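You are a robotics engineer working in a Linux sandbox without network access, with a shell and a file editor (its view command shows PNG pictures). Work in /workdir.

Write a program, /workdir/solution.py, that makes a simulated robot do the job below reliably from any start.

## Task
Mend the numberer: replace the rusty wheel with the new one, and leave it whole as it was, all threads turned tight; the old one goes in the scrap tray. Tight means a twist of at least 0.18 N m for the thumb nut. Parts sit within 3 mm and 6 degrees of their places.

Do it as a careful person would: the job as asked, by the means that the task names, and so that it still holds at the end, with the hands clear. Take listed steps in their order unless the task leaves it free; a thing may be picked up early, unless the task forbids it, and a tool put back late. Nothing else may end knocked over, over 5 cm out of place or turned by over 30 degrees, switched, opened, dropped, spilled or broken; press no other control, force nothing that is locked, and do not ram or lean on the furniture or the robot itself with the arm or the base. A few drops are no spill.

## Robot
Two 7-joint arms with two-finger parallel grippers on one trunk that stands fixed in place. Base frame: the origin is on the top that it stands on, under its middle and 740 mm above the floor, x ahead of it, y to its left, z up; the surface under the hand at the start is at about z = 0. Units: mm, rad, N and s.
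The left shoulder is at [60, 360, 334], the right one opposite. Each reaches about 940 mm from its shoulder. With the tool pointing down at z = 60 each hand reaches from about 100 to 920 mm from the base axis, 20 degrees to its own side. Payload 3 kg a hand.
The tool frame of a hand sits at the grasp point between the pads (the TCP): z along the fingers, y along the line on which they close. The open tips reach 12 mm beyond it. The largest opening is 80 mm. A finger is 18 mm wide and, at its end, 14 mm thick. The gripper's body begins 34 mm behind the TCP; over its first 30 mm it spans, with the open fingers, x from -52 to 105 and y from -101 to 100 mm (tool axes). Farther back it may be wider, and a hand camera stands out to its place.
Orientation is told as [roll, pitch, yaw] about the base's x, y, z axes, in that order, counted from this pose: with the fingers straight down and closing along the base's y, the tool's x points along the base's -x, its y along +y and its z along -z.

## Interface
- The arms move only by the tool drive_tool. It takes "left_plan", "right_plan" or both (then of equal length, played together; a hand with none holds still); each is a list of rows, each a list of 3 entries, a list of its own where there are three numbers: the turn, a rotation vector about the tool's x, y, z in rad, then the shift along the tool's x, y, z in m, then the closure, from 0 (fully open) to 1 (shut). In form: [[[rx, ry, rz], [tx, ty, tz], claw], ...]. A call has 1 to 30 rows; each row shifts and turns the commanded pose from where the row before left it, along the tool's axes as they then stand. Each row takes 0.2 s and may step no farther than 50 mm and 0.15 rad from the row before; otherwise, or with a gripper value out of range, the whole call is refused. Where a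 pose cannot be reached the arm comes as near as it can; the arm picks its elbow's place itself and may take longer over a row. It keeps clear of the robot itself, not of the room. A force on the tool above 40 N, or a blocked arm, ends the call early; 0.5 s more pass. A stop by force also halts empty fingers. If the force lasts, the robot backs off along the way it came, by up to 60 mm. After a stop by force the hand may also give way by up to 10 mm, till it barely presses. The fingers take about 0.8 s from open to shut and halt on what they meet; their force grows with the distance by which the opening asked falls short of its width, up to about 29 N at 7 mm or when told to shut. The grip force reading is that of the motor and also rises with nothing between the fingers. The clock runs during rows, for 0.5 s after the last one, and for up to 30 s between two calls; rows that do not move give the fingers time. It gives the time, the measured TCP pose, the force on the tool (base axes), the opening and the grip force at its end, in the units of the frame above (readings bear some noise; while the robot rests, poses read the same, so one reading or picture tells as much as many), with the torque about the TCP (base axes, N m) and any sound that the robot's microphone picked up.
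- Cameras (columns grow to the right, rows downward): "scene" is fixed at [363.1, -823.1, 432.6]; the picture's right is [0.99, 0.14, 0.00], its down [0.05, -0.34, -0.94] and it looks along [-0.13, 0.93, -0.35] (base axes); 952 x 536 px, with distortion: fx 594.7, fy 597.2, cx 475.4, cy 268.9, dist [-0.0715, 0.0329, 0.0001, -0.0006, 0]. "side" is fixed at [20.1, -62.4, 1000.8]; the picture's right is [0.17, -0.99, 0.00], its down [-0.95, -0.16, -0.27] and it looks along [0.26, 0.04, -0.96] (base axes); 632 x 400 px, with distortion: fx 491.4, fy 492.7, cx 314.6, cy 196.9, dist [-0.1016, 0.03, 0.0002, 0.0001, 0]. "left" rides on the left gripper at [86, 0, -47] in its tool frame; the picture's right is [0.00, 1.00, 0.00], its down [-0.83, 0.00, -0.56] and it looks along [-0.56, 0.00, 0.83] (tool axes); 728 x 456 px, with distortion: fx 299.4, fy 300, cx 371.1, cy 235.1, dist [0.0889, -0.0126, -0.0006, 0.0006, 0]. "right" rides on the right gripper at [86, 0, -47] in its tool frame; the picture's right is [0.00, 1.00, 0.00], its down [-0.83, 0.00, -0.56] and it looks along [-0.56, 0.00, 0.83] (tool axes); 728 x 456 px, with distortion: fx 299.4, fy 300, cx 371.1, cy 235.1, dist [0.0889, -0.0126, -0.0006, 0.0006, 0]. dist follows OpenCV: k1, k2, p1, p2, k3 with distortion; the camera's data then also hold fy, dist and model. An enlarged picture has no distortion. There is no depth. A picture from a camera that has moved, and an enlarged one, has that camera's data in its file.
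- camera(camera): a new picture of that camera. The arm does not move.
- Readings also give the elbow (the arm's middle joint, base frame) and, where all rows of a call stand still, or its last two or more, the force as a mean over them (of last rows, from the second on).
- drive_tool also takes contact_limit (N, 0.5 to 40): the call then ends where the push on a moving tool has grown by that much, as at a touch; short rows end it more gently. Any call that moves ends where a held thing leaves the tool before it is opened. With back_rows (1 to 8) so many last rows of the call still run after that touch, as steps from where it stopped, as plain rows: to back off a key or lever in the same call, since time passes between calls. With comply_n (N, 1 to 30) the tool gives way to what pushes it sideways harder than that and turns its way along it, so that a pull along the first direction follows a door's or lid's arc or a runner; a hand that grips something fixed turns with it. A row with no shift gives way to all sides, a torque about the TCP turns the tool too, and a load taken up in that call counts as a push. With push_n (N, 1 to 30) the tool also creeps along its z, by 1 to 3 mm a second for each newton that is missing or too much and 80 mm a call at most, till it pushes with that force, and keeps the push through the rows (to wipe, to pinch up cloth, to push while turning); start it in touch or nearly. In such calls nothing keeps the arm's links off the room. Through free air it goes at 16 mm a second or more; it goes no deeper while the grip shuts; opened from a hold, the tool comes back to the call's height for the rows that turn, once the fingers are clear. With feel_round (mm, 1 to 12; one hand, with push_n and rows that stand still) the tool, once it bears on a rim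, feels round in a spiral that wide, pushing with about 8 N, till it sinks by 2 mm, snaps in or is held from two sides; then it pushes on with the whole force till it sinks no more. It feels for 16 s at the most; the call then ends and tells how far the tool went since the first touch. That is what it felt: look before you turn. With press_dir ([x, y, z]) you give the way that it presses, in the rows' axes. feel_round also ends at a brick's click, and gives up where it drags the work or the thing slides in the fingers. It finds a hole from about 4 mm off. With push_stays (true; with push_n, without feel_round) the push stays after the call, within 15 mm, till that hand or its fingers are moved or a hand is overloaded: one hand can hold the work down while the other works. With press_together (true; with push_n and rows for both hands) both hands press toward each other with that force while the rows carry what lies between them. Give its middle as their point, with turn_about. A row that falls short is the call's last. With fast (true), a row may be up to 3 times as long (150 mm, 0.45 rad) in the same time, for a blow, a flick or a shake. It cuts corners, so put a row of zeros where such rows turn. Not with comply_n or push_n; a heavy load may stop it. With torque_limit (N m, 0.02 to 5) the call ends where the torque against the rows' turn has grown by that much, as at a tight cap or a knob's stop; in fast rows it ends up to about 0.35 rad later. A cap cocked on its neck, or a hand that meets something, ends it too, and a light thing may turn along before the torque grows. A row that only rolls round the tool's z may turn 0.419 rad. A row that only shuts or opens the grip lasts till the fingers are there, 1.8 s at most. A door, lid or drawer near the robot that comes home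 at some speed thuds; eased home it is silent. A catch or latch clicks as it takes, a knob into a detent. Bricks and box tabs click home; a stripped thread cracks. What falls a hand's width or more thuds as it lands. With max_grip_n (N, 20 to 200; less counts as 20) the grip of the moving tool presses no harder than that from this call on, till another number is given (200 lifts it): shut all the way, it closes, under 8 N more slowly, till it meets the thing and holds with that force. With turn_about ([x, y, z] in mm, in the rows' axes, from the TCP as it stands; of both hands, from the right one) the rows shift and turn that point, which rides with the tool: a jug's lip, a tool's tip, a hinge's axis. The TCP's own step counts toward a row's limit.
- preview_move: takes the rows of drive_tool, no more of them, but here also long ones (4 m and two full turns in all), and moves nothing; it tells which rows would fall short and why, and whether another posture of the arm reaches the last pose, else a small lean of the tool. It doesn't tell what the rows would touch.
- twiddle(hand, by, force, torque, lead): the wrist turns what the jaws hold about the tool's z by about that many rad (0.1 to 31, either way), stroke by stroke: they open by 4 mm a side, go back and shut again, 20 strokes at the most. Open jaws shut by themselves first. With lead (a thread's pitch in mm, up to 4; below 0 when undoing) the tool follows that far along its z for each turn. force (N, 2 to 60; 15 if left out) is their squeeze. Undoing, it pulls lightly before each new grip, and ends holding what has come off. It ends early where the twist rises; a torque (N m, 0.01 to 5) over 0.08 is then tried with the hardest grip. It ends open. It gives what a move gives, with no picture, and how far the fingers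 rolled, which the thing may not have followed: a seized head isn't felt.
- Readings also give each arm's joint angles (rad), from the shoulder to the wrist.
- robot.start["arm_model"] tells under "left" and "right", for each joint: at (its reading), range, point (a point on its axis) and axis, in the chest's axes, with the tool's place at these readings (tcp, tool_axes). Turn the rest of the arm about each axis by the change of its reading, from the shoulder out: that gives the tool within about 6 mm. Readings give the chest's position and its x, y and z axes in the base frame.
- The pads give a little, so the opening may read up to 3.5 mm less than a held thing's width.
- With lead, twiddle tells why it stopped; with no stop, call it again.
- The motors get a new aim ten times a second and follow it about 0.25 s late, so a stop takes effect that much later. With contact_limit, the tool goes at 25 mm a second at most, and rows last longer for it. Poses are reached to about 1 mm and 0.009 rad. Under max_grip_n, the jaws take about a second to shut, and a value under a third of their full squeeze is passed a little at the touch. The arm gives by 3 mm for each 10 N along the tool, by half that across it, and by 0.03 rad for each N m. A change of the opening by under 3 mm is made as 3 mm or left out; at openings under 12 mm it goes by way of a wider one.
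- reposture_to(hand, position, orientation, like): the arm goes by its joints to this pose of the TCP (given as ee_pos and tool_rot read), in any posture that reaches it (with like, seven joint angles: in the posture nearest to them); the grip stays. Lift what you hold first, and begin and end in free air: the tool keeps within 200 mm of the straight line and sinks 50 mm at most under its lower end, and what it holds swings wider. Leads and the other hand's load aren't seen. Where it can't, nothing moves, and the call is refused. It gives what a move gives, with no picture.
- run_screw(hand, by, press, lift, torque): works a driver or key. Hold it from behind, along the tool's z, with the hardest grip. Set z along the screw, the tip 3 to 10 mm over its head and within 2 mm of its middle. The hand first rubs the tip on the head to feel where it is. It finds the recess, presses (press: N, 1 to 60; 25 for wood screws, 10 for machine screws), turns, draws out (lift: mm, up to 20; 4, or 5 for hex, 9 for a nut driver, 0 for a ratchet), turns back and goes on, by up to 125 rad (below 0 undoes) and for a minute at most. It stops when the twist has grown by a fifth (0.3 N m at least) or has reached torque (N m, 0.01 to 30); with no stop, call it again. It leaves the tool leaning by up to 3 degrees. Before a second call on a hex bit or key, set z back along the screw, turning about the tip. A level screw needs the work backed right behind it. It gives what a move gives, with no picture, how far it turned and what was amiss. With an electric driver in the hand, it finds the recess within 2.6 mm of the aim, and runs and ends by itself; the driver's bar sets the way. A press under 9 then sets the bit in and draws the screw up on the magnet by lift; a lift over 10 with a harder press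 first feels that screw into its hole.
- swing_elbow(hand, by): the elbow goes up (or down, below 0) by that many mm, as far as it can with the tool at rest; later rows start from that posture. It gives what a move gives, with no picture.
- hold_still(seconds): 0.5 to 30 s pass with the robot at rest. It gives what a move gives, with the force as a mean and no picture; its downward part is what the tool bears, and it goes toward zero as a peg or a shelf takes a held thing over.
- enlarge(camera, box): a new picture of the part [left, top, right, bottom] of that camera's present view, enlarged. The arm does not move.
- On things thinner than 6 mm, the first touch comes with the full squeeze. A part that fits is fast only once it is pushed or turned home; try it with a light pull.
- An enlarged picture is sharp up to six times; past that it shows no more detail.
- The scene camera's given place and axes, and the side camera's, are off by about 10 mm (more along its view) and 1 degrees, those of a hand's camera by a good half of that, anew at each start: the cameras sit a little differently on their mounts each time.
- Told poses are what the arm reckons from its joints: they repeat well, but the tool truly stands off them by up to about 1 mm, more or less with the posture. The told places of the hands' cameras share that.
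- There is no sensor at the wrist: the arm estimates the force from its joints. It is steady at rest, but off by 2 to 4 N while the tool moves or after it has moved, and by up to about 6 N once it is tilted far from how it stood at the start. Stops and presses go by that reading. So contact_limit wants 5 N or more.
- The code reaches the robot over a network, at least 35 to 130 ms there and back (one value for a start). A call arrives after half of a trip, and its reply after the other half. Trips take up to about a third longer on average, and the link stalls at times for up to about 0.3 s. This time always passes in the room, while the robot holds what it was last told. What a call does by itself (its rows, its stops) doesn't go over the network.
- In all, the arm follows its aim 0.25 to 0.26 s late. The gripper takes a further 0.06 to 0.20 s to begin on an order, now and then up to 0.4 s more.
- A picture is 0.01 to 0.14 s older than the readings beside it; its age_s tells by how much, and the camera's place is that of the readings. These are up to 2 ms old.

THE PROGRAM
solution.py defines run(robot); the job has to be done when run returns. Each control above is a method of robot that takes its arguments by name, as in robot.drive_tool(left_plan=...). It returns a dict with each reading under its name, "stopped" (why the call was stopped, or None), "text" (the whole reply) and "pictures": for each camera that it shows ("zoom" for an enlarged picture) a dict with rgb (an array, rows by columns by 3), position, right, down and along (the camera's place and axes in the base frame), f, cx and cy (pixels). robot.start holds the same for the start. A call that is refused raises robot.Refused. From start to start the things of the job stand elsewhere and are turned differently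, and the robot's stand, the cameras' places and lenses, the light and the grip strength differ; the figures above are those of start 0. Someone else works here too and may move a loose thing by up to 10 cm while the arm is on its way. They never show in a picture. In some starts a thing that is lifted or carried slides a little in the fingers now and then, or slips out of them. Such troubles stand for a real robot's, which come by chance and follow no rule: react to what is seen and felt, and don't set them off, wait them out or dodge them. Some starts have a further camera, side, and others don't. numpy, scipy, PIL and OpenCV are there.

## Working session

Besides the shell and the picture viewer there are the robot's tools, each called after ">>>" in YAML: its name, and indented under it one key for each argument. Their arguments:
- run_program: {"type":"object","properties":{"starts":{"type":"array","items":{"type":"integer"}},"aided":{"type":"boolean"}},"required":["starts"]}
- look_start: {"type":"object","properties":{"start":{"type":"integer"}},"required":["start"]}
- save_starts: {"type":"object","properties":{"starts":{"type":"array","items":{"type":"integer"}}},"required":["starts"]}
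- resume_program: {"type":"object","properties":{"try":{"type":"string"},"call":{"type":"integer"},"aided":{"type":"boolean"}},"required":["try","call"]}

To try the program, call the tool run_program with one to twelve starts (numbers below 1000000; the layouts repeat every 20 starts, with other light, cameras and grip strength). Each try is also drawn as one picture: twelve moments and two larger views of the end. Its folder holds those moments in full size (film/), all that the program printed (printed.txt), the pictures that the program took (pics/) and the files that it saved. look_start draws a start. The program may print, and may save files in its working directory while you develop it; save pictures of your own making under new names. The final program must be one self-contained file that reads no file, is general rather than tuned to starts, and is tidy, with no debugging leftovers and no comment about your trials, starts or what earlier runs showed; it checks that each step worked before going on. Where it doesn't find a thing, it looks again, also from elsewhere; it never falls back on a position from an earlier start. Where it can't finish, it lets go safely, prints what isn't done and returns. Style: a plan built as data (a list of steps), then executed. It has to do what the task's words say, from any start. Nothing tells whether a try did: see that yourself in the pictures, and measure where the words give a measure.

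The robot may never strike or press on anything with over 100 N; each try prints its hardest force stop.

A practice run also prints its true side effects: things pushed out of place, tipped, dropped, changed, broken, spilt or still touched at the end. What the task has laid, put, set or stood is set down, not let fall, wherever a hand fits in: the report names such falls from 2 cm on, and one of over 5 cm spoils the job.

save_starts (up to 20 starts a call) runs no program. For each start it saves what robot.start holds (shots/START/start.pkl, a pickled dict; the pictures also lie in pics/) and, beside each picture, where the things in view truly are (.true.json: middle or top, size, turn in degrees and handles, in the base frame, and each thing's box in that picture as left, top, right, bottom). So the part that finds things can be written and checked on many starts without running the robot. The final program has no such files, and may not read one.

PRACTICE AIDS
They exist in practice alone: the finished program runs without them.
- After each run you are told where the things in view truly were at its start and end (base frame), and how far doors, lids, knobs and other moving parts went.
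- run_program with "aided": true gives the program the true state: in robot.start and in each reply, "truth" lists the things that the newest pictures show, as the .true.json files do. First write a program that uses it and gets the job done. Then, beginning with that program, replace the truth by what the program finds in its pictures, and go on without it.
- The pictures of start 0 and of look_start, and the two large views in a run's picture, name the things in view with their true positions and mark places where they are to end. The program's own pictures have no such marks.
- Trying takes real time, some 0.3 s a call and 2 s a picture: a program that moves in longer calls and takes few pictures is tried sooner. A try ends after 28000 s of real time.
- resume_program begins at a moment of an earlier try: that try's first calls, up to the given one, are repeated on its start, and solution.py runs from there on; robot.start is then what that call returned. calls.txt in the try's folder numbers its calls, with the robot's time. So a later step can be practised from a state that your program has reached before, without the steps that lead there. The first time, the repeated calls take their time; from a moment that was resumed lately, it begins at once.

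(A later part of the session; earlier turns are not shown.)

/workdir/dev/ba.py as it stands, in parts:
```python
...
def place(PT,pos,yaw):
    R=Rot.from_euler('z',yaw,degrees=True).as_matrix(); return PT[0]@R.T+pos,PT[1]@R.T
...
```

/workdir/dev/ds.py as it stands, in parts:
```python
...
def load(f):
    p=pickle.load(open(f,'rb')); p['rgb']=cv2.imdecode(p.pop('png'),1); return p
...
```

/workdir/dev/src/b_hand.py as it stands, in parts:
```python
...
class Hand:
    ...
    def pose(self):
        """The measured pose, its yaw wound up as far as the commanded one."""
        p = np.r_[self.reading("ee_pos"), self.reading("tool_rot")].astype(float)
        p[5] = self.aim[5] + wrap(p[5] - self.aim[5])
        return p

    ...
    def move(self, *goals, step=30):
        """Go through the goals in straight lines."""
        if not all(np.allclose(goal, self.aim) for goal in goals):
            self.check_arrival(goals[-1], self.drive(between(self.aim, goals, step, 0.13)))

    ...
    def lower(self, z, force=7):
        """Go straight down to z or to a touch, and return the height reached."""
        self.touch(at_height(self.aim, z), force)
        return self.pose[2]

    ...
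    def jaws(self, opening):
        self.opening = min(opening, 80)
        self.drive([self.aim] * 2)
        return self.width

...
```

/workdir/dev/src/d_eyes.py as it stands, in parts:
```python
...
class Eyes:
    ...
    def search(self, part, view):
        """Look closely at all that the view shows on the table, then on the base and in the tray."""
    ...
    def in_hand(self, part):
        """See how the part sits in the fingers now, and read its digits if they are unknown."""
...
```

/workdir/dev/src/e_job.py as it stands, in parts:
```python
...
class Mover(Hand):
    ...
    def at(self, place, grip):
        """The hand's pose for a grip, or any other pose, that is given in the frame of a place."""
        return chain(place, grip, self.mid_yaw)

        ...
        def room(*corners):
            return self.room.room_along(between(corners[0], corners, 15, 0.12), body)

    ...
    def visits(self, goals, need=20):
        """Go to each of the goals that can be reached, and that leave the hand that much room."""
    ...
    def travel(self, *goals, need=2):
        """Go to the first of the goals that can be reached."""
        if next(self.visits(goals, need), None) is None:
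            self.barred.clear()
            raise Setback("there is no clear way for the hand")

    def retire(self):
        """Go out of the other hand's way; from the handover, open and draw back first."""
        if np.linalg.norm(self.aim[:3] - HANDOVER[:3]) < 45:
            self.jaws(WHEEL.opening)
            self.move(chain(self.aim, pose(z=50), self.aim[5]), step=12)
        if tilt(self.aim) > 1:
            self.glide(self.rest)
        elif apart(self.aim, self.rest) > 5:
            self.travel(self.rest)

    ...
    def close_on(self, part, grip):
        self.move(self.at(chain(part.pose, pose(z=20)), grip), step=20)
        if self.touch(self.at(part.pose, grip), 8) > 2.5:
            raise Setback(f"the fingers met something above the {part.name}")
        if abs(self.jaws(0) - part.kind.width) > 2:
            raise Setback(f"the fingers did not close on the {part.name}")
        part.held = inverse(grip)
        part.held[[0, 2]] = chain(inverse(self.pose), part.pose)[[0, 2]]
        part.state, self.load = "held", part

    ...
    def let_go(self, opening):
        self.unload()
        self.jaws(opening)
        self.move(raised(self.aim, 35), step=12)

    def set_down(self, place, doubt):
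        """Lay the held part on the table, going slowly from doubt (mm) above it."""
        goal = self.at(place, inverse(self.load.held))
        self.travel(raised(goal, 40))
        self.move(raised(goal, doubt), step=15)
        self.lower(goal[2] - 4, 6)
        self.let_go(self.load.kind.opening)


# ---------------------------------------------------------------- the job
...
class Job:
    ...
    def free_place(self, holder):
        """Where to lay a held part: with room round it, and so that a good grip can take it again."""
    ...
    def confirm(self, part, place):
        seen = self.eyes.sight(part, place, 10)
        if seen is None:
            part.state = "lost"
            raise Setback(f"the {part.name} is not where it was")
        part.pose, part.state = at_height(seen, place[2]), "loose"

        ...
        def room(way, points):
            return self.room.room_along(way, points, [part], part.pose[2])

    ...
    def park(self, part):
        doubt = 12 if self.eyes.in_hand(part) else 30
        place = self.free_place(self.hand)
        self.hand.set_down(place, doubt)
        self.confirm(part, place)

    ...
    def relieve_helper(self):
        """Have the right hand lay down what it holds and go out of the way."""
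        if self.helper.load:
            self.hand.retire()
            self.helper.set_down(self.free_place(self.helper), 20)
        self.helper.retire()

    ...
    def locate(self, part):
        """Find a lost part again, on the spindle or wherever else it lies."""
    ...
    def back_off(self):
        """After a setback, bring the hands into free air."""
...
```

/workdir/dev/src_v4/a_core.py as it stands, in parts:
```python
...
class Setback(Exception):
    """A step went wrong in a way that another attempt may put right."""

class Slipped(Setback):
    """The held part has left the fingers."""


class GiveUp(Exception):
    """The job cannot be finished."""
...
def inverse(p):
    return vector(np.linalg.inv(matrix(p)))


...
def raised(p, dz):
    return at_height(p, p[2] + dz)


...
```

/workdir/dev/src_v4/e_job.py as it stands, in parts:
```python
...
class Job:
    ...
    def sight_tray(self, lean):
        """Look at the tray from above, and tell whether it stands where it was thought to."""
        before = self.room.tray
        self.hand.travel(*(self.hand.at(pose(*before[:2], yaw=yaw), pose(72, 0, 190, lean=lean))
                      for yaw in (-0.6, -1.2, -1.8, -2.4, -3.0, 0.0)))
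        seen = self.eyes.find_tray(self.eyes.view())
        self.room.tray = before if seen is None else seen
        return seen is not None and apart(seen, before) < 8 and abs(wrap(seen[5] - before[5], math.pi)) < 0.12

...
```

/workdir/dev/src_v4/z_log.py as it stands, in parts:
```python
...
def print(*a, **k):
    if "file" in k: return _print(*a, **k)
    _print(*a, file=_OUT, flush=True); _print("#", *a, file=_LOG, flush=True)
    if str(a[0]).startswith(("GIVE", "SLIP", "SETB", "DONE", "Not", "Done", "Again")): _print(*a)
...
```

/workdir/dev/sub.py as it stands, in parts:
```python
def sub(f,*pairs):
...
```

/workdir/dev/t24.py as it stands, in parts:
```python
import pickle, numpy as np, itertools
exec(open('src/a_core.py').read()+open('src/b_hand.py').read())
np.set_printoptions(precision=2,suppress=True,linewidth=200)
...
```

```bash
cd /workdir/dev; sed -n 301,600p src/e_job.py; cat src/z_log.py src/y_flip.py src/y_drop.py
```

```text
            part.state, part.pose = "seated", home
        else:
            part.state, part.pose = "askew", np.r_[seen[:3], 0, 0, home[5] + turn]

    def slip_on(self, part, seat):
        """Lower the held part over the spindle to its seat, feeling for the way where it rests."""
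        hand = self.hand
        goal = self.hand.at(seat, inverse(part.held))
        tip = raised(goal, STUD_TIP - seat[2])
        hand.reposture(raised(tip, 24))
        hand.move(raised(tip, 5), step=10)
        play = 1.6 if part.kind is NUT else 6
        for _ in range(6):
            if hand.lower(goal[2] - 2, 8) < goal[2] + play or hand.feel(3) < goal[2] + play:
                return hand.pose[2] > goal[2] - 1.8 or hand.lower(goal[2] - 6, 8) > goal[2] - 5
            if apart(hand.aim, goal) > 4:
                hand.move(raised(hand.aim, 3), at_height(goal, hand.aim[2] + 3), step=4)
        return False

    # ---- the steps

    def clear_view(self):
        for hand, goal in ((self.helper, self.helper.rest), (self.hand, LOOKOUTS[0])):
            hand.move(at_height(hand.aim, 410))
            hand.reposture(hand.aim)
            hand.glide(goal)

    def survey(self):
        room, views = self.room, []
        for _ in self.hand.visits(LOOKOUTS):
            room.place_numberer(None)
            views.append(self.eyes.view())
            if room.leaflet is None and len(views) > 1:
                self.overview = views[-2:]
                room.leaflet = self.eyes.find_leaflet(*self.overview)
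            if room.leaflet is not None or len(views) > 3:
                place = self.eyes.find_numberer(views[-1])
                if place is not None:
                    room.place_numberer(place)
                    return
        raise Setback("the numberer is not in sight")

    def inspect(self):
        room, eyes = self.room, self.eyes
        if room.numberer is None:
            self.survey()
        views = [eyes.view(carry(room.numberer, (20, 0, 75)), 66)
                 for _ in self.hand.visits([self.hand.at(room.numberer, p) for p in ROUND_THE_NUMBERER])]
        place = eyes.calibrate(views) if len(views) > 4 else None
        if place is None:
            self.survey()
            raise Setback("the numberer could not be measured")
        room.place_numberer(place)
        room.leaflet = eyes.find_leaflet(*self.overview) or room.leaflet
        if not eyes.read_stack(views, self.wheels):
            raise Setback("the wheels could not be told apart")
        room.place_numberer(place)
        self.spare.seat = next(wheel.seat for wheel in self.wheels if wheel.rusty)

    def locate(self, part):
        """Find a lost part again, on the spindle or wherever else it lies."""
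        if part.state != "lost":
            return
        room, eyes = self.room, self.eyes
        part.unread = part.kind is WHEEL and not part.rusty
        if part.pose is not None and part.pose[2] > STACK_FOOT - 5:
            self.hand.travel(self.hand.at(room.numberer, pose(z=165, lean=0.5, yaw=-0.6)))
            seen = eyes.on_spindle(part)
            if seen is not None:
                return self.note_on_spindle(part, seen)
        self.hand.jaws(80)
        for _ in self.hand.visits(sorted(LOOKOUTS, key=lambda p: apart(p, self.hand.aim))):
            view = eyes.view()
            tray = eyes.find_tray(view)
            room.tray = room.tray if tray is None else tray
            seen = eyes.search(part, view) if room.tray is not None else None
            if seen is not None:
                part.pose, part.state = seen, "loose"
                return
        raise Setback(f"the {part.name} is not in sight")

    def lay_aside(self, part):
        self.locate(part)
        if part.state != "loose":
            self.take(part)
            self.park(part)

    def in_tray(self, part):
        x, y, z = carry(inverse(self.room.tray), carry(part.pose, part.kind.middle))
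        return part.state == "loose" and abs(x) < 52 and abs(y) < 37 and z < 20

    def sight_tray(self):
        """Look down at the tray from beside it, and tell whether it stands where it was thought to."""
        hand, before = self.hand, self.room.tray
        lean = inverse(hand.load.held)[4] if hand.load else 0
        places = itertools.product((130, 100, 72), (170, 240), (-1.5, -1.9, -1.1, -2.3, -0.7, -0.3, -2.7, 0.1))
        hand.travel(*(hand.at(pose(*before[:2], yaw=yaw), pose(x, 0, z, lean=max(lean, 0.55))) for x, z, yaw in places),
                    need=25)
        seen = self.eyes.find_tray(self.eyes.view())
        self.room.tray = before if seen is None else seen
        return seen is not None and apart(seen, before) < 8 and abs(wrap(seen[5] - before[5], math.pi)) < 0.12

    def tray_pose(self, part):
        """The hand's pose for standing the held wheel on the tray's floor, tipped a little if it must be."""
        room, body = self.room, hand_points(54)
        rim = carry(part.held, np.c_[polygon(24, 20), np.zeros(20)])
        yaws = sorted(np.arange(-3, 1, 0.25), key=lambda yaw: abs(yaw - self.hand.aim[5]))
        for need, y, x, tip, yaw in itertools.product((12, 7), (0, -12, 12), (0, -22, 22), (0, 0.15, 0.3, -0.25), yaws):
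            goal = pose(lean=inverse(part.held)[4] - tip, yaw=yaw)
            points = carry(goal, rim)
            goal[:3] = carry(room.tray, (x, y, TRAY_FLOOR)) - [*points[:, :2].mean(0), points[:, 2].min()]
            if (room.room_along([raised(goal, dz) for dz in (8, 15, 30, 55)], body) > need
                    and self.hand.in_reach([goal, raised(goal, 60)], 0.2)):
                return goal
        raise Setback("the scrap tray is out of reach")

    def scrap(self, part):
        """Set the wheel down in the tray. If it has fallen in, try twice to take it up and do so after all."""
        self.locate(part)
        self.retakes += self.in_tray(part)
        if not self.in_tray(part) or self.retakes <= 2:
            self.take(part)
            self.lay_in_tray(part)
        part.state = "scrapped"

    def lay_in_tray(self, part):
        hand = self.hand
        if not any(self.sight_tray() for _ in range(4)):
            raise Setback("the scrap tray is not in sight")
        self.eyes.in_hand(part)
        goal = self.tray_pose(part)
        hand.travel(raised(goal, 40))
        if hand.lower(goal[2] - 4, 6) > goal[2] + 6:
            raise Setback("the wheel met the tray's rim")
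        hand.let_go(54)
        self.confirm(part, np.r_[part.pose[:2], TRAY_FLOOR, 0, 0, part.pose[5]])
        self.sight_tray()
        if not self.in_tray(part):
            raise Setback("the rusty wheel lies outside the tray")

    def ready_for_seat(self, part):
        """Whether the part is held the right way round for its seat."""
        now = matrix(inverse(part.held))
        return not part.unread and not part.overturned and any(
            Rotation.from_matrix(now[:3, :3].T @ matrix(grip)[:3, :3]).magnitude() < 0.1
            and np.linalg.norm(now[:3, 3] - grip[:3]) < 5 for grip in part.kind.seat_grips)

    def seat_of(self, part):
        home = self.room.home(part)
        return np.r_[home[:2], THREAD_START, 0, 0, home[5] + part.held[5]] if part.kind is NUT else home

    def fit(self, part):
        hand = self.hand
        self.locate(part)
        if part.state == "seated":
            return
        for _ in range(5):
            self.take(part)
            if part.overturned and tilt(part.held) < 0.1:
                self.turn_over(part)
                continue
            if self.ready_for_seat(part):
                self.hand.travel(self.hand.at(at_height(self.seat_of(part), STUD_TIP + 24), inverse(part.held)))
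                if self.eyes.in_hand(part) and self.ready_for_seat(part):
                    break
            self.park(part)
        else:
            raise Setback(f"the {part.name} could not be taken the right way round")
        hover = hand.aim
        if not self.slip_on(part, self.seat_of(part)):
            hand.move(at_height(hand.aim, hover[2]), step=8)
            self.park(part)
            raise Setback(f"the {part.name} did not go onto the spindle")
        if part.kind is NUT:
            part.state, part.pose, hand.load = "lost", self.room.home(part), None
            self.twirl(31, lead=PITCH, torque=0.1)
            hand.jaws(NUT.opening)
            self.unwind(hover)
        else:
            hand.let_go(part.kind.opening)
        hand.move(at_height(hand.aim, 150))
        seen = self.eyes.sight(part, self.room.home(part), 3, SEATED)
        if seen is not None:
            self.note_on_spindle(part, seen)
        if part.state != "seated":
            raise Setback(f"the {part.name} does not sit in its place")

    def tighten(self, nut):
        hand = self.hand
        self.fit(nut)
        goal = self.hand.at(nut.pose, NUT.seat_grips[0])
        hand.jaws(NUT.opening)
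        self.hand.travel(raised(goal, 35))
        hand.move(raised(goal, 13))
        hand.lower(goal[2])
        stop = self.twirl(4, torque=TIGHT)
        hand.jaws(NUT.opening)
        self.unwind(goal)
        slipped_at = re.search(r"at about ([\d.]+) N m", stop)
        if "rose to the torque" not in stop and not (slipped_at and float(slipped_at[1]) > 0.22):
            raise Setback("the thumb nut is not tight yet")
        self.hand.travel(self.hand.neutral)

    # ---- carrying out a plan

    def back_off(self):
        """After a setback, bring the hands into free air."""
        for hand in (self.hand, self.helper):
            if hand.load and hand.width < hand.load.kind.width - 8:
                hand.unload()
        self.relieve_helper()
        hand = self.hand
        if not hand.load and hand.width < 40:
            hand.jaws(44)
        elif not hand.load and hand.opening < hand.width:
            hand.jaws(hand.width + 12)
        if hand.aim[2] < 180:
            hand.rise(180)

    def attempt(self, step, *parts):
        for tries in range(12):
            try:
                if tries:
                    self.back_off()
                if tries > 1:
                    self.hand.travel(self.hand.neutral)
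                return step(*parts)
            except (Setback, self.hand.robot.Refused) as trouble:
                reason = str(trouble)
                print(f"Again, as {reason}.")
        raise GiveUp(reason)

    def carry_out(self, plan):
        for number, (_, step, *parts) in enumerate(plan):
            try:
                self.attempt(step, *parts)
            except GiveUp as trouble:
                print(f"Not done, as {trouble}:", "; ".join(words for words, *_ in plan[number:]))
                self.stand_down()
                return False
        return True

    def stand_down(self):
        """Put down what the hand holds, and move it clear as far as that is possible."""
        for step in (self.back_off, lambda: self.hand.load and self.park(self.hand.load), self.back_off):
            with contextlib.suppress(Setback, GiveUp, self.hand.robot.Refused):
                step()


def preparation(job):
    return [("clear the view", job.clear_view),
            ("find the numberer", job.survey),
            ("measure it and find its rusty wheel", job.inspect),
            ("find the new wheel and the scrap tray, to begin the repair", job.locate, job.spare)]


def repair(job):
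    level = next(k for k, wheel in enumerate(job.wheels) if wheel.rusty)
    above = [*job.wheels[level + 1:], job.bridge, job.nut]
    return [*((f"take off the {part.name}", job.lay_aside, part) for part in reversed(above)),
            ("scrap the rusty wheel", job.scrap, job.wheels[level]),
            *((f"put on the {part.name}", job.fit, part) for part in (job.spare, *above)),
            ("tighten the thumb nut", job.tighten, job.nut)]


def run(robot):
    job = Job(robot)
    if job.carry_out(preparation(job)) and job.carry_out(repair(job)):
        print("Done: the numberer is mended and the rusty wheel lies in the scrap tray.")


# ---- dev logging
import pickle as _pk
np.set_printoptions(precision=2, suppress=True, linewidth=200)
_N = [0]
def dev_keep(tag, pic, hand, truth):
    d = {k: v for k, v in pic.items() if k != "rgb"}
    d.update(png=cv2.imencode(".png", pic["rgb"])[1], tag=tag, hand=hand.pose, width=hand.width, truth=truth, clock=hand.reply["clock"],
             held=None if hand.load is None else hand.load.held)
    _pk.dump(d, open("p%03d.pkl" % _N[0], "wb")); _N[0] += 1
_LOG = open("moves.txt", "w"); _OUT = open("out.txt", "w"); _print = print
def print(*a, **k):
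    if "file" in k: return _print(*a, **k)
    _print(*a, file=_OUT, flush=True); _print("#", *a, file=_LOG, flush=True)
    if str(a[0]).startswith(("GIVE", "SLIP", "SETB", "DONE", "Not", "Done", "Again")): _print(*a)
def _logged(name):
    f = getattr(Hand, name)
    def g(self, *a, **k):
        try: return f(self, *a, **k)
        finally:
            r = self.reply; e = self.pose - self.aim; L = self.load
            tr = [(t["centre"], t["yaw"], t["tilt"]) for t in r.get("truth", []) if L and "centre" in t and np.linalg.norm(np.array(t["centre"]) - self.pose[:3]) < 25]
            print(r["clock"], name + "R" * (self.side == "right"), list(k), self.aim, "err", e[:3], (e[3:] * 1000).round(), "F", r[self.side + "_ft_force"], "w", self.width, "E", np.round(r[self.side + "_elbow"]), "Q", np.array(self.reading("joint angles")), (r["stopped"] or "")[:150],
                  [(k2, v) for k2, v in r.items() if not k2.startswith(("left", "right", "chest", "truth", "text", "pictures", "stop", "clock", "arm_"))] or "", tr or "", file=_LOG, flush=True)
    setattr(Hand, name, g)
for _n in ("drive", "twiddle", "reposture"): _logged(_n)
if "Job" in globals():
    _view = Eyes.view; _TRUTH = [[]]
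    def _v(self, point=None, half=0.0):
        R = self.hand.robot; e = R.enlarge
        class W:
            def __getattr__(s, k): return getattr(R, k)
            def enlarge(s, **k):
                r = e(**k); _TRUTH[0] = r.get("truth", []); return r
        self.hand.robot = W()
        try: v = _view(self, point, half)
        finally: self.hand.robot = R
        import sys; tag = sys._getframe(1).f_code.co_name
        if tag == "close_up": tag = sys._getframe(2).f_code.co_name
        print("   pic", _N[0], tag); dev_keep(tag, {**v.picture, "mount": self.mount}, self.hand, _TRUTH[0]); return v
    Eyes.view = _v
    def _traced(cls, name):
        f = getattr(cls, name)
        def g(self, *a, **k):
            P = [x for x in a if isinstance(x, Part)]
            if cls is Job: print("STEP", name, *[(p.name, p.state, "unread" * p.unread) for p in P], self.hand.reply["clock"])
            h = P[0].held if P else None; r = f(self, *a, **k)
            if name == "in_hand": print("   in_hand", r, (P[0].held - h) * [1, 1, 1, 57, 57, 57], "unread" * P[0].unread)
            elif name == "calibrate": print("   calibrate", r, self.mount)
            elif name == "fit" and cls is Eyes: print("   fit", r[0], round(r[1], 2), "OVER" * P[0].overturned, "from", a[2][[0, 1, 2, 5]])
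            elif cls is Eyes or r is not None: print("   ", name, r if name != "find_leaflet" else r and r[0])
            return r
        setattr(cls, name, g)
    for _n in "survey inspect locate lay_aside scrap fit tighten pick park lift_off drag turn_over slip_on back_off twirl".split(): _traced(Job, _n)
    for _n in "find_leaflet find_numberer find_tray calibrate read_stack fit in_hand".split(): _traced(Eyes, _n)
    _ds = digit_shift
    def digit_shift(flats):
        flats = list(flats); s, w = np.zeros(10), 1e-6
        for k, q, p in flats:
            s += q * np.roll([cv2.matchTemplate(np.sqrt(p.mean(-1)).astype(np.float32), d, cv2.TM_CCOEFF_NORMED).max() for d in DIGITS], -k); w += q
        print("   digits", len(flats), s.argmax(), np.sort(s)[-2:] / w); return _ds(flats)


def run(robot):
    job = Job(robot)
    def flip(part):
        part.unread = part.kind is WHEEL
        job.locate(part); job.take(part); job.turn_over(part)
    job.carry_out(preparation(job)); plan = repair(job)
    plan[3:3] = [("flip", flip, job.nut), ("flip", flip, job.wheels[4])]
    job.carry_out(plan) and print("Done")

_lay = Job.lay_in_tray; _once = []
def _drop(self, part):
    if _once: return _lay(self, part)
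    _once.append(1); h = self.hand; self.sight_tray()
    g = self.tray_pose(part); k = int(self.hand.reply["clock"] * 10) % 4
    g = raised(g, 90) + pose(*carry(pose(yaw=self.room.tray[5]), [(30, 16, 0), (-30, 16, 0), (0, -18, 0), (-32, -15, 0)][k]))
    h.travel(g, raised(self.tray_pose(part), 90)); h.unload(); h.jaws(60); raise Slipped("emulated drop")
Job.lay_in_tray = _drop
```

```bash
cd /workdir; ls runs | awk -F_ '{print $1}' | uniq -c | tail -20; grep -h -c "not where it was" runs/03[0-5]_*/out.txt | sort | uniq -c; python - <<'E'
import pickle,glob
d=pickle.load(open(sorted(glob.glob('runs/035_start61/p*.pkl'))[20],'rb'))
print(d['tag'], d['clock']); 
for t in d['truth']: print(t)
E
cat runs/035_start61/out.txt | grep -v "^   " | head -80
```

```text
      6 016
      1 017
      1 018
      8 019
     10 020
     10 021
      2 022
      2 023
      1 024
      6 025
      8 026
      1 027
     11 028
      2 029
      2 030
      3 031
     10 032
      8 033
      6 034
      8 035
     33 0
      4 1
sight 383.1
{'name': 'wheel', 'centre': [335.0, -75.0, 36.0], 'size': [47.0, 45.0, 12.0], 'yaw': -90.0, 'tilt': 0, 'foot_top_z': [30.0, 42.0]}
{'name': 'wheel', 'centre': [335.0, -75.0, 48.0], 'size': [47.0, 45.0, 12.0], 'yaw': -90.0, 'tilt': 0, 'foot_top_z': [42.0, 54.0]}
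{'name': 'wheel', 'centre': [179.0, -102.0, 6.0], 'size': [47.0, 45.0, 12.0], 'yaw': -23.0, 'tilt': 0, 'foot_top_z': [0.0, 12.0]}
{'name': 'wheel', 'centre': [185.0, 0.0, 6.0], 'size': [47.0, 45.0, 12.0], 'yaw': 54.0, 'tilt': 0, 'foot_top_z': [0.0, 12.0]}
{'name': 'wheel', 'centre': [260.0, 100.0, 6.0], 'size': [47.0, 45.0, 12.0], 'yaw': -90.0, 'tilt': 0, 'foot_top_z': [0.0, 12.0]}
{'name': 'brass bridge', 'centre': [435.0, -300.0, 5.0], 'size': [30.0, 78.0, 9.0], 'yaw': -90.0, 'tilt': 0, 'foot_top_z': [0.0, 9.0]}
{'name': 'thumb nut', 'centre': [361.0, -225.0, 9.0], 'size': [30.0, 30.0, 17.0], 'yaw': 88.0, 'tilt': 0, 'foot_top_z': [0.0, 17.0]}
{'name': 'rusty wheel', 'centre': [335.0, -75.0, 60.0], 'size': [47.0, 45.0, 12.0], 'yaw': -90.0, 'tilt': 0, 'foot_top_z': [54.0, 66.0]}
{'name': 'scrap tray', 'top': [398.0, 217.0, 4.0], 'size': [134.0, 104.0], 'yaw': -128.0}
{'name': 'scrap tray', 'centre': [398.0, 217.0, 16.0], 'size': [140.0, 110.0, 32.0], 'yaw': -128.0, 'tilt': 0, 'foot_top_z': [0.0, 32.0]}
{'name': 'numberer leaflet', 'centre': [615.0, 9.0, 133.0], 'size': [420.0, 193.0, 265.0], 'yaw': -91.0, 'tilt': 0, 'foot_top_z': [0.0, 265.0]}
STEP survey 12.5
STEP inspect 15.7
STEP locate ('new wheel', 'lost', '') 49.6
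STEP lay_aside ('thumb nut', 'seated', '') 62.1
STEP locate ('thumb nut', 'seated', '') 62.1
STEP lift_off ('thumb nut', 'seated', '') 62.1
STEP twirl 74.0
STEP park ('thumb nut', 'held', '') 288.8
STEP lay_aside ('bridge', 'seated', '') 299.7
STEP locate ('bridge', 'seated', '') 299.7
STEP lift_off ('bridge', 'seated', '') 299.7
STEP park ('bridge', 'held', '') 311.5
STEP lay_aside ('wheel 5', 'seated', '') 324.7
STEP locate ('wheel 5', 'seated', '') 324.7
STEP lift_off ('wheel 5', 'seated', '') 324.7
STEP park ('wheel 5', 'held', '') 342.4
STEP lay_aside ('wheel 4', 'seated', '') 353.7
STEP locate ('wheel 4', 'seated', '') 353.7
STEP lift_off ('wheel 4', 'seated', '') 353.7
STEP park ('wheel 4', 'held', '') 367.7
STEP scrap ('wheel 3', 'seated', '') 383.1
STEP locate ('wheel 3', 'seated', '') 383.1
STEP lift_off ('wheel 3', 'seated', '') 383.1
STEP fit ('new wheel', 'loose', 'unread') 421.5
STEP locate ('new wheel', 'loose', 'unread') 421.5
STEP pick ('new wheel', 'loose', 'unread') 421.5
STEP park ('new wheel', 'held', 'unread') 435.9
STEP pick ('new wheel', 'loose', '') 443.6
Again, as the fingers met something above the new wheel.
STEP back_off 451.6
STEP fit ('new wheel', 'loose', '') 456.5
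STEP locate ('new wheel', 'loose', '') 456.5
STEP pick ('new wheel', 'loose', '') 456.5
Again, as the fingers met something above the new wheel.
STEP back_off 463.6
STEP fit ('new wheel', 'loose', '') 473.3
STEP locate ('new wheel', 'loose', '') 473.3
STEP pick ('new wheel', 'loose', '') 473.3
Again, as the fingers met something above the new wheel.
STEP back_off 483.5
STEP fit ('new wheel', 'loose', '') 493.4
STEP locate ('new wheel', 'loose', '') 493.4
STEP pick ('new wheel', 'loose', '') 493.4
STEP slip_on ('new wheel', 'held', '') 513.0
STEP fit ('wheel 4', 'loose', '') 527.6
STEP locate ('wheel 4', 'loose', '') 527.6
STEP pick ('wheel 4', 'loose', '') 527.6
Again, as the wheel 4 is not where it was.
STEP back_off 537.7
STEP fit ('wheel 4', 'lost', '') 542.6
STEP locate ('wheel 4', 'lost', '') 542.6
STEP pick ('wheel 4', 'loose', 'unread') 547.1
STEP park ('wheel 4', 'held', 'unread') 561.1
STEP pick ('wheel 4', 'loose', '') 572.8
STEP slip_on ('wheel 4', 'held', '') 590.7
STEP fit ('wheel 5', 'loose', '') 602.2
STEP locate ('wheel 5', 'loose', '') 602.2
STEP pick ('wheel 5', 'loose', '') 602.2
STEP slip_on ('wheel 5', 'held', '') 620.2
STEP fit ('bridge', 'loose', '') 630.5
STEP locate ('bridge', 'loose', '') 630.5
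STEP pick ('bridge', 'loose', '') 630.5
STEP slip_on ('bridge', 'held', '') 652.6
STEP fit ('thumb nut', 'loose', '') 661.2
STEP locate ('thumb nut', 'loose', '') 661.2
STEP pick ('thumb nut', 'loose', '') 661.2
STEP slip_on ('thumb nut', 'held', '') 682.6
STEP twirl 686.2
STEP tighten ('thumb nut', 'seated', '') 842.9
STEP fit ('thumb nut', 'seated', '') 842.9
STEP locate ('thumb nut', 'seated', '') 842.9
STEP twirl 848.4
Done: the numberer is mended and the rusty wheel lies in the scrap tray.
```

```bash
cd /workdir/dev; cat mock.py; cat sub.py; cat t35.py
```

```text
"""Planning only: perfect motion, true places."""
from vlib import *
import collections,io
exec(compile(open('/workdir/dev/src/e_job.py').read(),'e_job','exec'))
LAY=pickle.load(open('lay.pkl','rb')) if os.path.exists('lay.pkl') else None
if LAY is None:
    LAY=[]
    for run in SUR:
        P=pics(run,'survey'); E=FakeEyes(Room(parts())); V=[E.use(p) for p in P]
        sp=[q for p in P for q in tposes(p,'wheel') if q[2]<3]
        LAY.append(dict(leaflet=E.find_leaflet(*V),N=pose(*tposes(P[0],'thumb nut')[0][:2]),tray=ttray(P),spare=sp[0]))
    pickle.dump(LAY,open('lay.pkl','wb'))
S=pickle.load(open('/workdir/shots/0/start.pkl','rb'))
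class Robot:
    start=S
    class Refused(Exception): pass
class MHand(Mover):
    calls=0; w=80.
    def __init__(s,robot,side,room):
        s.aim=pose(*S[side+'_ee_pos']); a=s.aim; super().__init__(robot,side,room); s.aim=a
    pose=property(lambda s:s.aim); width=property(lambda s:s.w)
    def drive(s,way,**k):
        s.aim=way[-1]; W.calls+=1; W.tick(s); s.check_load()
    def reposture(s,goal):
        if s.arm.posture(goal) is None: raise Setback('a pose is out of reach')
        s.drive([goal])
    def touch(s,goal,force): s.drive([goal]); return 0
    def press(s,way,**k):
        p=min(W.true,key=lambda p:apart(carry(W.true[p],p.kind.middle),s.aim)); W.true[p]=W.true[p]+way[-1]-s.aim; W.log.append('drag'); s.drive(way)
    def lower(s,z,force=7):
        s.drive([at_height(s.aim,z+(2 if s.load and z>30 else 4 if s.load else 0))]); return s.aim[2]
    def jaws(s,o):
        s.opening=s.w=o
        if W.carried and s is W.by: W.true[W.carried]=chain(s.aim,W.rel); W.carried=None
        if o==0:
            if W.carried: W.true[W.carried]=W.carried.pose; W.over.discard(W.carried); W.log.append('handover')
            p=min(W.true,key=lambda p:np.linalg.norm(carry(W.true[p],p.kind.middle)-s.aim[:3]))
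            if np.linalg.norm(carry(W.true[p],p.kind.middle)-s.aim[:3])>25: return 0
            W.by=s; s.w=p.kind.width; W.carried=p; W.rel=chain(inverse(s.aim),W.true[p])
        return s.w
    def twiddle(s,by,**k):
        if by>0: W.carried=None; W.true[W.job.nut]=W.job.room.home(W.job.nut)
        return 'come off' if by<0 else 'rose to the torque'
class World:
    def __init__(w,job,L,rng,events):
        w.job,w.L,w.rng,w.calls,w.carried,w.events,w.log=job,L,rng,0,None,events,[]
        w.true={p:chain(L['N'],p.seat) for p in job.room.parts if p.seat is not None}; w.true[job.spare]=pose(*L['spare'][:2],yaw=rng.uniform(0,TURN)); w.tray=L['tray']
        w.sights=0; w.over=set(); w.by=None
    def spot(w,part,near,r):
        room=Room([Part('',p.kind,None,'loose',q) for p,q in w.true.items() if p is not part]); room.numberer,room.tray,room.leaflet=w.L['N'],w.tray,w.L['leaflet']
        for _ in range(500):
            a=w.rng.uniform(0,TURN); d=w.rng.uniform(r/3,r); q=pose(near[0]+d*math.cos(a),near[1]+d*math.sin(a),yaw=w.rng.uniform(0,TURN))
            if room.clearance(carry(q,box_points(part.kind.low,part.kind.high))).min()>GAP and np.abs(carry(inverse(w.tray),q[:3])[:2]).max()>60: return q
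        return w.true[part]
    def tick(w,h):
        if w.carried and h.load and h is w.by and h.aim[2]>90 and w.events and w.rng.random()<.02 and (apart(h.aim,w.L['N'])>40):
            w.events-=1; p=w.carried; w.true[p]=w.spot(p,h.aim,60); w.carried=None; h.w=0; p.kind is not BRIDGE and w.rng.random()<.4 and w.over.add(p); w.log.append(('slip',p.name,w.true[p][[0,1,5]].round(1).tolist()))
class MEyes:
    def __init__(s,hand,room): s.hand,s.room=hand,room
    def view(s,*a): return None
    def find_leaflet(s,*a): return W.L['leaflet']
    def find_numberer(s,v): return W.L['N']
    def find_tray(s,v): return W.tray
    def calibrate(s,v): W.views=len(v); return W.L['N']
    def read_stack(s,v,wheels): wheels[2].rusty=True; return True
    def blur(s,part,place):
        q=W.true[part].copy(); part.overturned=part in W.over
        if part.kind is WHEEL: q[5]=place[5]+wrap(q[5]-place[5],FLAT)
        return q
    def sight(s,part,place,radius,spread=None):
        if part.state=='loose' and W.events and W.rng.random()<.15:
            W.events-=1; W.true[part]=W.spot(part,W.true[part],100); W.log.append(('moved',part.name,W.true[part][[0,1,5]].round(1).tolist()))
        return s.blur(part,place) if apart(W.true[part],place)<radius else None
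    def on_spindle(s,part): return None
    def search(s,part,v): return s.blur(part,pose())
    def in_hand(s,part):
        if part.unread and not part.overturned and inverse(part.held)[4]<.3: part.held,part.unread=W.rel.copy(),False
        return True
Mover,Eyes=MHand,MEyes
GAP=float(os.environ.get('GAP',15))
def one(k,seed,events,verbose=False):
    global W
    job=Job(Robot); W=World(job,LAY[k],np.random.default_rng(seed*100+k),events); out=io.StringIO(); t=time.time()
    with contextlib.redirect_stdout(sys.stdout if verbose else out): ok=job.carry_out(preparation(job)) and job.carry_out(repair(job))
    bad=[l[:70] for l in out.getvalue().splitlines() if 'has left' not in l and 'not where' not in l]
    good=ok and all(apart(W.true[p],W.L['N'])<1 and abs(wrap(W.true[p][5]-math.pi))<.1 for p in job.wheels[3:]+[job.spare])
    if bad or not good or (os.environ.get('V') and ('drag' in W.log or 'handover' in W.log)) or W.views<7 or verbose: print(k,seed,'OK' if good else 'FAIL',W.calls,W.views,'%.0fs'%(time.time()-t),W.log,dict(collections.Counter(bad)),flush=True)
    return good,W.calls,time.time()-t
if __name__=='__main__':
    R=np.array([one(k,seed,int(sys.argv[1])) for seed in range(int(sys.argv[2]),int(sys.argv[3])) for k in range(20)]); print('mean',R.mean(0),'max',R.max(0))
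def sub(f,*pairs):
    s=open('/workdir/dev/src/'+f).read()
    for a,b in pairs:
        if isinstance(a,tuple):
            i=s.index(a[0]); j=s.index(a[1],i) if a[1] else len(s); s=s[:i]+b+s[j:]
        else:
            assert s.count(a)==1,(f,a,s.count(a)); s=s.replace(a,b)
    open('/workdir/dev/src/'+f,'w').write(s)
from mock import *
import mock
def flip_run(k):
    job=Job(Robot); mock.W=W=World(job,LAY[k],np.random.default_rng(k),0); out=io.StringIO(); t=time.time(); E=[]
    d=MHand.drive
    def drive(s,way,**kw):
        if s.side=='right' and W.calls>3:
            j=s.arm.posture(way[-1]); E.append(0 if j is None else s.arm.links(j)[0][3][1])
        return d(s,way,**kw)
    MHand.drive=drive
    with contextlib.redirect_stdout(out):
        job.carry_out(preparation(job)); plan=repair(job)
        def over(): W.over|={job.nut,job.wheels[4]}
        plan.insert(3,('x',over)); ok=job.carry_out(plan)
    MHand.drive=d
    print(k,ok,W.calls,'%.0fs'%(time.time()-t),round(min(E)-LAY[k]['N'][1]),W.log,out.getvalue()[:200],flush=True)
for k in range(int(sys.argv[1]),20,2): flip_run(k)
```

```bash
cd /workdir; cp -r dev/src dev/src_v5; cat > dev/t44.py <<'E'
import pickle,glob,numpy as np,re
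for run in sorted(glob.glob('runs/0[23][0-9]_start*')):
    try: out=open(run+'/out.txt').read()
    except: continue
    L=[l for l in out.splitlines() if 'not where it was' in l or 'met something' in l or 'did not close' in l]
    if L: print(run,[l[10:] for l in L])
E
python dev/t44.py; grep -h "Again" runs/03[2-5]_*/out.txt | sort | uniq -c | sort -rn
```

```text
runs/025_start11 ['the new wheel is not where it was.']
runs/025_start19 ['the new wheel is not where it was.']
runs/026_start7 ['the new wheel is not where it was.']
runs/028_start15 ['the new wheel is not where it was.']
runs/028_start5 ['the thumb nut is not where it was.']
runs/028_start6 ['the bridge is not where it was.']
runs/029_start12 ['the thumb nut is not where it was.']
runs/032_start42 ['the new wheel is not where it was.']
runs/032_start48 ['the new wheel is not where it was.', 'the fingers did not close on the bridge.']
runs/033_start43 ['the new wheel is not where it was.']
runs/034_start55 ['the fingers met something above the wheel 3.']
runs/034_start72 ['the fingers met something above the wheel 3.', 'the fingers met something above the wheel 3.', 'the fingers met something above the wheel 3.', 'the fingers met something above the wheel 3.', 'the fingers met something above the wheel 3.', 'the fingers met something above the wheel 3.', 'the fingers met something above the wheel 3.', 'as the fingers met something above the wheel 3: scrap the rusty wheel; put on the new wheel; put on the wheel 4; put on the wheel 5; put on the bridge; put on the thumb nut; tighten the thumb nut']
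runs/035_start61 ['the fingers met something above the new wheel.', 'the fingers met something above the new wheel.', 'the fingers met something above the new wheel.', 'the wheel 4 is not where it was.']
     11 Again, as the bridge has left the fingers.
      8 Again, as the new wheel has left the fingers.
      8 Again, as the fingers met something above the wheel 3.
      8 Again, as it found no way there; nothing moved.
      8 Again, as a move fell short.
      6 Again, as emulated drop.
      5 Again, as there is no clear way for the hand.
      3 Again, as the wheel 4 has left the fingers.
      3 Again, as the new wheel is not where it was.
      3 Again, as the fingers met something above the new wheel.
      2 Again, as the wheel 4 does not sit in its place.
      2 Again, as the wheel 3 has left the fingers.
      2 Again, as the thumb nut has left the fingers.
      2 Again, as a move was stopped (stopped in row 6 (left hand): the force on the tool passed its limit at 40 N (the readings are from after the stop); the commanded pose is now the measured one).
      1 Again, as the wheel 5 has left the fingers.
      1 Again, as the wheel 4 is not where it was.
      1 Again, as the fingers did not close on the bridge.
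      1 Again, as a move was stopped.
      1 Again, as a move was stopped (stopped in row 3 (left hand): the force on the tool passed its limit at 40 N (the readings are from after the stop); the commanded pose is now the measured one).
```

```bash
cd /workdir; python - <<'E'
import pickle,glob
for f in sorted(glob.glob('runs/035_start61/p*.pkl'))[18:36]:
    d=pickle.load(open(f,'rb'))
    print(d['tag'], d['clock'], d['hand'][:3].round(), [(t['centre'][:2],t['yaw']) for t in d['truth'] if t['name']=='wheel' and t['centre'][2]<20])
E
```

```text
sight 353.7 [258.  98.  52.] [([179.0, -102.0], -23.0), ([260.0, 100.0], -90.0)]
in_hand 367.7 [334. -77. 153.] [([179.0, -102.0], -23.0), ([260.0, 100.0], -90.0)]
sight 383.1 [188.   1.  51.] [([179.0, -102.0], -23.0), ([185.0, 0.0], 54.0), ([260.0, 100.0], -90.0)]
sight_tray 405.5 [406.  88. 170.] [([179.0, -102.0], -23.0), ([185.0, 0.0], 54.0), ([260.0, 100.0], -90.0)]
in_hand 405.5 [406.  88. 170.] [([179.0, -102.0], -23.0), ([185.0, 0.0], 54.0), ([260.0, 100.0], -90.0)]
sight 417.4 [396. 218.  63.] [([179.0, -102.0], -23.0), ([185.0, 0.0], 54.0), ([260.0, 100.0], -90.0)]
sight_tray 421.5 [406.  86. 170.] [([179.0, -102.0], -23.0), ([185.0, 0.0], 54.0), ([260.0, 100.0], -90.0)]
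sight 429.5 [ 179. -103.   50.] [([179.0, -102.0], -23.0), ([185.0, 0.0], 54.0), ([260.0, 100.0], -90.0)]
in_hand 435.9 [ 179. -102.   54.] [([185.0, 0.0], 54.0), ([260.0, 100.0], -90.0)]
sight 443.6 [ 160. -101.   50.] [([160.0, -100.0], -18.0), ([185.0, 0.0], 54.0), ([260.0, 100.0], -90.0)]
sight 448.1 [ 162. -102.   51.] [([160.0, -100.0], -18.0), ([201.0, -60.0], 54.0), ([260.0, 100.0], -90.0)]
sight 460.1 [ 162. -103.   51.] [([160.0, -100.0], -18.0), ([204.0, -56.0], 55.0), ([260.0, 100.0], -90.0)]
sight 480.0 [ 162. -102.   51.] [([160.0, -100.0], -18.0), ([206.0, -55.0], 56.0), ([260.0, 100.0], -90.0)]
sight 500.2 [ 162. -102.   51.] [([160.0, -100.0], -18.0), ([211.0, -49.0], 57.0), ([260.0, 100.0], -90.0)]
in_hand 513.0 [333. -78. 152.] [([211.0, -49.0], 57.0), ([260.0, 100.0], -90.0)]
sight 527.6 [334. -78. 150.] [([211.0, -49.0], 57.0), ([260.0, 100.0], -90.0)]
sight 537.7 [188.   0.  51.] [([211.0, -49.0], 57.0), ([260.0, 100.0], -90.0)]
locate 547.1 [250.  -0. 400.] [([211.0, -49.0], 57.0), ([260.0, 100.0], -90.0)]
```

```bash
cd /workdir; cat > dev/t45.py <<'E'
import pickle,glob,numpy as np,re
for run in sorted(glob.glob('runs/0[23][0-9]_start*')):
    try: out=open(run+'/out.txt').read()
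    except: continue
    if 'not where it was' not in out: continue
    prev=None; print(run,[l for l in out.splitlines() if 'not where' in l])
    for f in sorted(glob.glob(run+'/p*.pkl')):
        d=pickle.load(open(f,'rb'))
        T=[(t['name'],*t['centre'][:2]) for t in d['truth'] if 'centre' in t and t['centre'][2]<14]
        if prev:
            gone=[a for a in prev[0] if not any(b[0]==a[0] and np.hypot(a[1]-b[1],a[2]-b[2])<8 for b in T)]
            new=[a for a in T if not any(b[0]==a[0] and np.hypot(a[1]-b[1],a[2]-b[2])<8 for b in prev[0])]
            if gone and new and gone[0][0]==new[0][0]: print('   ',prev[1],'->',d['tag'],d['clock'],d['hand'][:3].round(),gone,new)
        prev=(T,(d['tag'],d['clock'],d['hand'][:3].round().tolist()))
E
python dev/t45.py; grep -h "contact_limit" runs/035_*/moves.txt | awk '{print}' | head -5
```

```text
runs/025_start11 ['Again, as the new wheel is not where it was.']
    ('sight_tray', 345.8, [379.0, 241.0, 190.0]) -> sight 357.2 [ 275. -276.   48.] [('wheel', 274.0, -277.0)] [('wheel', 241.0, -249.0)]
    ('sight', 357.2, [275.0, -276.0, 48.0]) -> locate 368.2 [ 341. -200.  400.] [('wheel', 241.0, -249.0)] [('wheel', 233.0, -242.0)]
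runs/025_start19 ['Again, as the new wheel is not where it was.']
    ('search', 391.7, [250.0, -0.0, 400.0]) -> sight 400.7 [216. -80.  51.] [('wheel', 216.0, -78.0)] [('wheel', 272.0, -90.0)]
    ('sight', 400.7, [216.0, -80.0, 51.0]) -> locate 412.3 [400.  70. 400.] [('wheel', 272.0, -90.0)] [('wheel', 311.0, -98.0)]
runs/026_start7 ['Again, as the new wheel is not where it was.']
runs/028_start15 ['Again, as the new wheel is not where it was.']
    ('search', 431.6, [400.0, -71.0, 400.0]) -> sight 443.2 [ 390. -272.   49.] [('wheel', 388.0, -271.0)] [('wheel', 431.0, -306.0)]
    ('sight', 552.4, [258.0, 23.0, 51.0]) -> on_spindle 569.3 [386. -25. 165.] [('wheel', 259.0, 26.0)] [('wheel', 233.0, 23.0)]
runs/028_start5 ['Again, as the thumb nut is not where it was.']
    ('sight', 543.4, [406.0, -74.0, 150.0]) -> sight 551.4 [ 386. -225.   52.] [('thumb nut', 385.0, -225.0)] [('thumb nut', 338.0, -197.0)]
    ('sight', 551.4, [386.0, -225.0, 52.0]) -> locate 564.6 [ 340. -200.  400.] [('thumb nut', 338.0, -197.0)] [('thumb nut', 311.0, -180.0)]
runs/028_start6 ['Again, as the bridge is not where it was.']
    ('sight', 545.8, [333.0, -77.0, 150.0]) -> sight 556.4 [ 385. -225.   49.] [('brass bridge', 385.0, -225.0)] [('brass bridge', 442.0, -240.0)]
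    ('sight', 556.4, [385.0, -225.0, 49.0]) -> locate 567.7 [ 340. -200.  400.] [('brass bridge', 442.0, -240.0)] [('brass bridge', 455.0, -244.0)]
runs/029_start12 ['Again, as the thumb nut is not where it was.']
runs/032_start42 ['Again, as the new wheel is not where it was.']
    ('sight', 406.1, [410.0, -325.0, 49.0]) -> sight 422.2 [ 407. -326.   52.] [('wheel', 410.0, -325.0)] [('wheel', 354.0, -323.0)]
    ('sight', 422.2, [407.0, -326.0, 52.0]) -> locate 441.0 [ 339. -200.  400.] [('wheel', 354.0, -323.0)] [('wheel', 325.0, -322.0)]
runs/032_start48 ['Again, as the new wheel is not where it was.']
    ('sight_tray', 395.6, [306.0, 216.0, 190.0]) -> sight 412.7 [ 298. -181.   48.] [('wheel', 298.0, -181.0)] [('wheel', 286.0, -229.0)]
    ('sight', 412.7, [298.0, -181.0, 48.0]) -> locate 437.0 [ 340. -200.  400.] [('wheel', 286.0, -229.0)] [('wheel', 280.0, -254.0)]
    ('sight', 628.8, [380.0, -279.0, 48.0]) -> on_spindle 644.5 [286. -75. 165.] [('brass bridge', 379.0, -279.0)] [('brass bridge', 375.0, -290.0)]
runs/033_start43 ['Again, as the new wheel is not where it was.']
    ('sight_tray', 390.4, [477.0, 71.0, 170.0]) -> sight 396.9 [501. -72.  50.] [('wheel', 500.0, -72.0)] [('wheel', 524.0, -22.0)]
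runs/035_start61 ['Again, as the wheel 4 is not where it was.']
    ('sight', 443.6, [160.0, -101.0, 50.0]) -> sight 448.1 [ 162. -102.   51.] [('wheel', 185.0, 0.0)] [('wheel', 201.0, -60.0)]
72.7 drive ['contact_limit'] [385.22 -25.2  117.8    0.     0.    -0.  ] err [ 0.08 -0.2  -0.2 ] [0. 3. 1.] F [1.1, 0.0, 0.2] w 43.9 E [164. 241. 620.] Q [ 0.84  0.25  0.03  2.38 -0.01  0.51  0.87]   
276.5 drive ['contact_limit'] [285.04 -75.04  17.64   0.    -0.    -0.  ] err [ 0.26  0.24 -0.04] [-0. -0. -2.] F [0.6, -0.1, -0.2] w 28.6 E [165. 165. 574.] Q [ 1.07  0.49  0.01  2.39 -0.03  0.26  1.11] stopped in row 8 (left hand): the force on the tool changed by as much as was asked; the commanded pose now lies on the row's line, as far along as th  [([286.0, -75.0, 9.0], -94.0, 1)]
286.8 drive ['contact_limit'] [406.22 -25.22 104.8    0.     0.    -0.  ] err [-0.02  0.02  0.  ] [ 0. -2. -2.] F [1.3, 0.4, -1.6] w 43.7 E [178. 231. 610.] Q [ 0.82  0.31  0.01  2.34 -0.01  0.49  0.84]   
298.5 drive ['contact_limit'] [ 385.22 -174.88   13.85    0.     -0.     -0.  ] err [ 0.28 -0.02 -0.05] [ 0. -1. -3.] F [0.1, 0.6, 0.0] w 29.5 E [205. 127. 512.] Q [ 1.01  0.74  0.02  1.88 -0.02  0.53  1.04] stopped in row 8 (left hand): the force on the tool changed by as much as was asked; the commanded pose now lies on the row's line, as far along as th  [([385.0, -175.0, 5.0], -90.0, 0)]
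314.3 drive ['contact_limit'] [383.47 -27.6   94.12   0.     0.66  -2.2 ] err [ 0.23  0.1  -0.42] [ 0. -4.  0.] F [-1.3, -1.5, -0.6] w 57.6 E [169. 182. 586.] Q [ 1.01  0.44  0.03  2.15 -0.74  1.   -0.6 ]   
```

```bash
cd /workdir; python - <<'E'
import glob,re,collections
C=collections.Counter()
for f in glob.glob('runs/03[2-5]_*/moves.txt'):
    L=open(f).read().splitlines(); inpark=False; known=None
    for l in L:
        if l.startswith('# STEP'): inpark=l.startswith('# STEP park'); name=l
        if inpark and 'in_hand' in l and 'pic' not in l: known='True' in l
        if inpark and "contact_limit" in l:
            m=re.search(r'stopped in row (\d+)',l); C[(known,int(m[1]) if m else None)]+=1; inpark=False
print(sorted(C.items(),key=str))
E
```

```text
[((True, 7), 34), ((True, 8), 129), ((True, None), 2)]
```

```bash
cd /workdir/dev; python - <<'E'
from sub import sub
sub('a_core.py',('''class Slipped(Setback):
    """The held part has left the fingers."""
''','''class Blocked(Setback):
    """The hand has met something where nothing was known to be."""
'''))
sub('b_hand.py',('raise Slipped(','raise Setback('))
sub('y_drop.py',('Slipped','Setback'))
sub('e_job.py',
('''    def retire(self):''','''    def look_down_at(self, place):
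        """Go to where the camera is above that place, and the fingers are beside it."""
        lean = max(0.55, inverse(self.load.held)[4] if self.load else 0)
        stands = itertools.product((130, 100, 72), (170, 240), (-1.5, -1.9, -1.1, -2.3, -0.7, -0.3, -2.7, 0.1))
        self.travel(*(self.at(pose(*place[:2], yaw=yaw), pose(x, 0, z, lean=lean)) for x, z, yaw in stands), need=25)

    def retire(self):'''),
('raise Setback(f"the fingers met something','raise Blocked(f"the fingers met something'),
(('''    def set_down(self, place, doubt):''','''

# ----'''),'''    def set_down(self, place, doubt):
        """Lay the held part on the table, which it may meet sooner than expected by doubt (mm)."""
        goal = self.at(place, inverse(self.load.held))
        self.travel(raised(goal, 45))
        self.move(raised(goal, doubt + 14), step=15)
        if self.lower(goal[2] - 4, 6) > goal[2] + doubt:
            raise Blocked(f"something lies under the {self.load.name}")
        self.let_go(self.load.kind.opening)
'''),
('doubt = 12 if self.eyes.in_hand(part) else 30','doubt = 6 if self.eyes.in_hand(part) else 26'),
('self.helper.set_down(self.free_place(self.helper), 20)','self.helper.set_down(self.free_place(self.helper), 16)'),
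('''        self.hand.jaws(80)
        for _ in self.hand.visits(sorted''','''        if not self.hand.load:
            self.hand.jaws(80)
        for _ in self.hand.visits(sorted'''),
(('''        hand, before = self.hand, self.room.tray
''','''        seen = self.eyes.find_tray'''),'''        before = self.room.tray
        self.hand.look_down_at(before)
'''),
('"""Look down at the tray from beside it, and tell whether it stands where it was thought to."""','"""Look at the tray, and tell whether it stands where it was thought to."""'),
(('''    def attempt(self''','''    def carry_out'''),'''    def take_stock(self):
        """See whether the loose parts still lie where they were left, and find those that do not."""
        for part in self.room.parts:
            if part.state == "loose":
                self.hand.look_down_at(part.pose)
                with contextlib.suppress(Setback):
                    self.confirm(part, part.pose)
                self.locate(part)

    def attempt(self, step, *parts):
        troubles = []
        while len(troubles) < 12:
            try:
                if troubles:
                    self.back_off()
                    if isinstance(troubles[-1], Blocked):
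                        self.take_stock()
                if len(troubles) > 1:
                    self.hand.travel(self.hand.neutral)
                return step(*parts)
            except (Setback, self.hand.robot.Refused) as trouble:
                troubles.append(trouble)
                print(f"Again, as {trouble}.")
        raise GiveUp(troubles[-1])

'''))
E
grep -n "lost" src/e_job.py
```

```text
113:        """Count the held part as lost until it has been seen again."""
115:        part.pose, part.state = chain(self.pose, part.held), "lost"
152:        self.spare = Part("new wheel", WHEEL, None, "lost")
182:            part.state = "lost"
215:        part.state = "lost"
235:            part.state = "lost"
368:        """Find a lost part again, on the spindle or wherever else it lies."""
369:        if part.state != "lost":
480:            part.state, part.pose, hand.load = "lost", self.room.home(part), None
```

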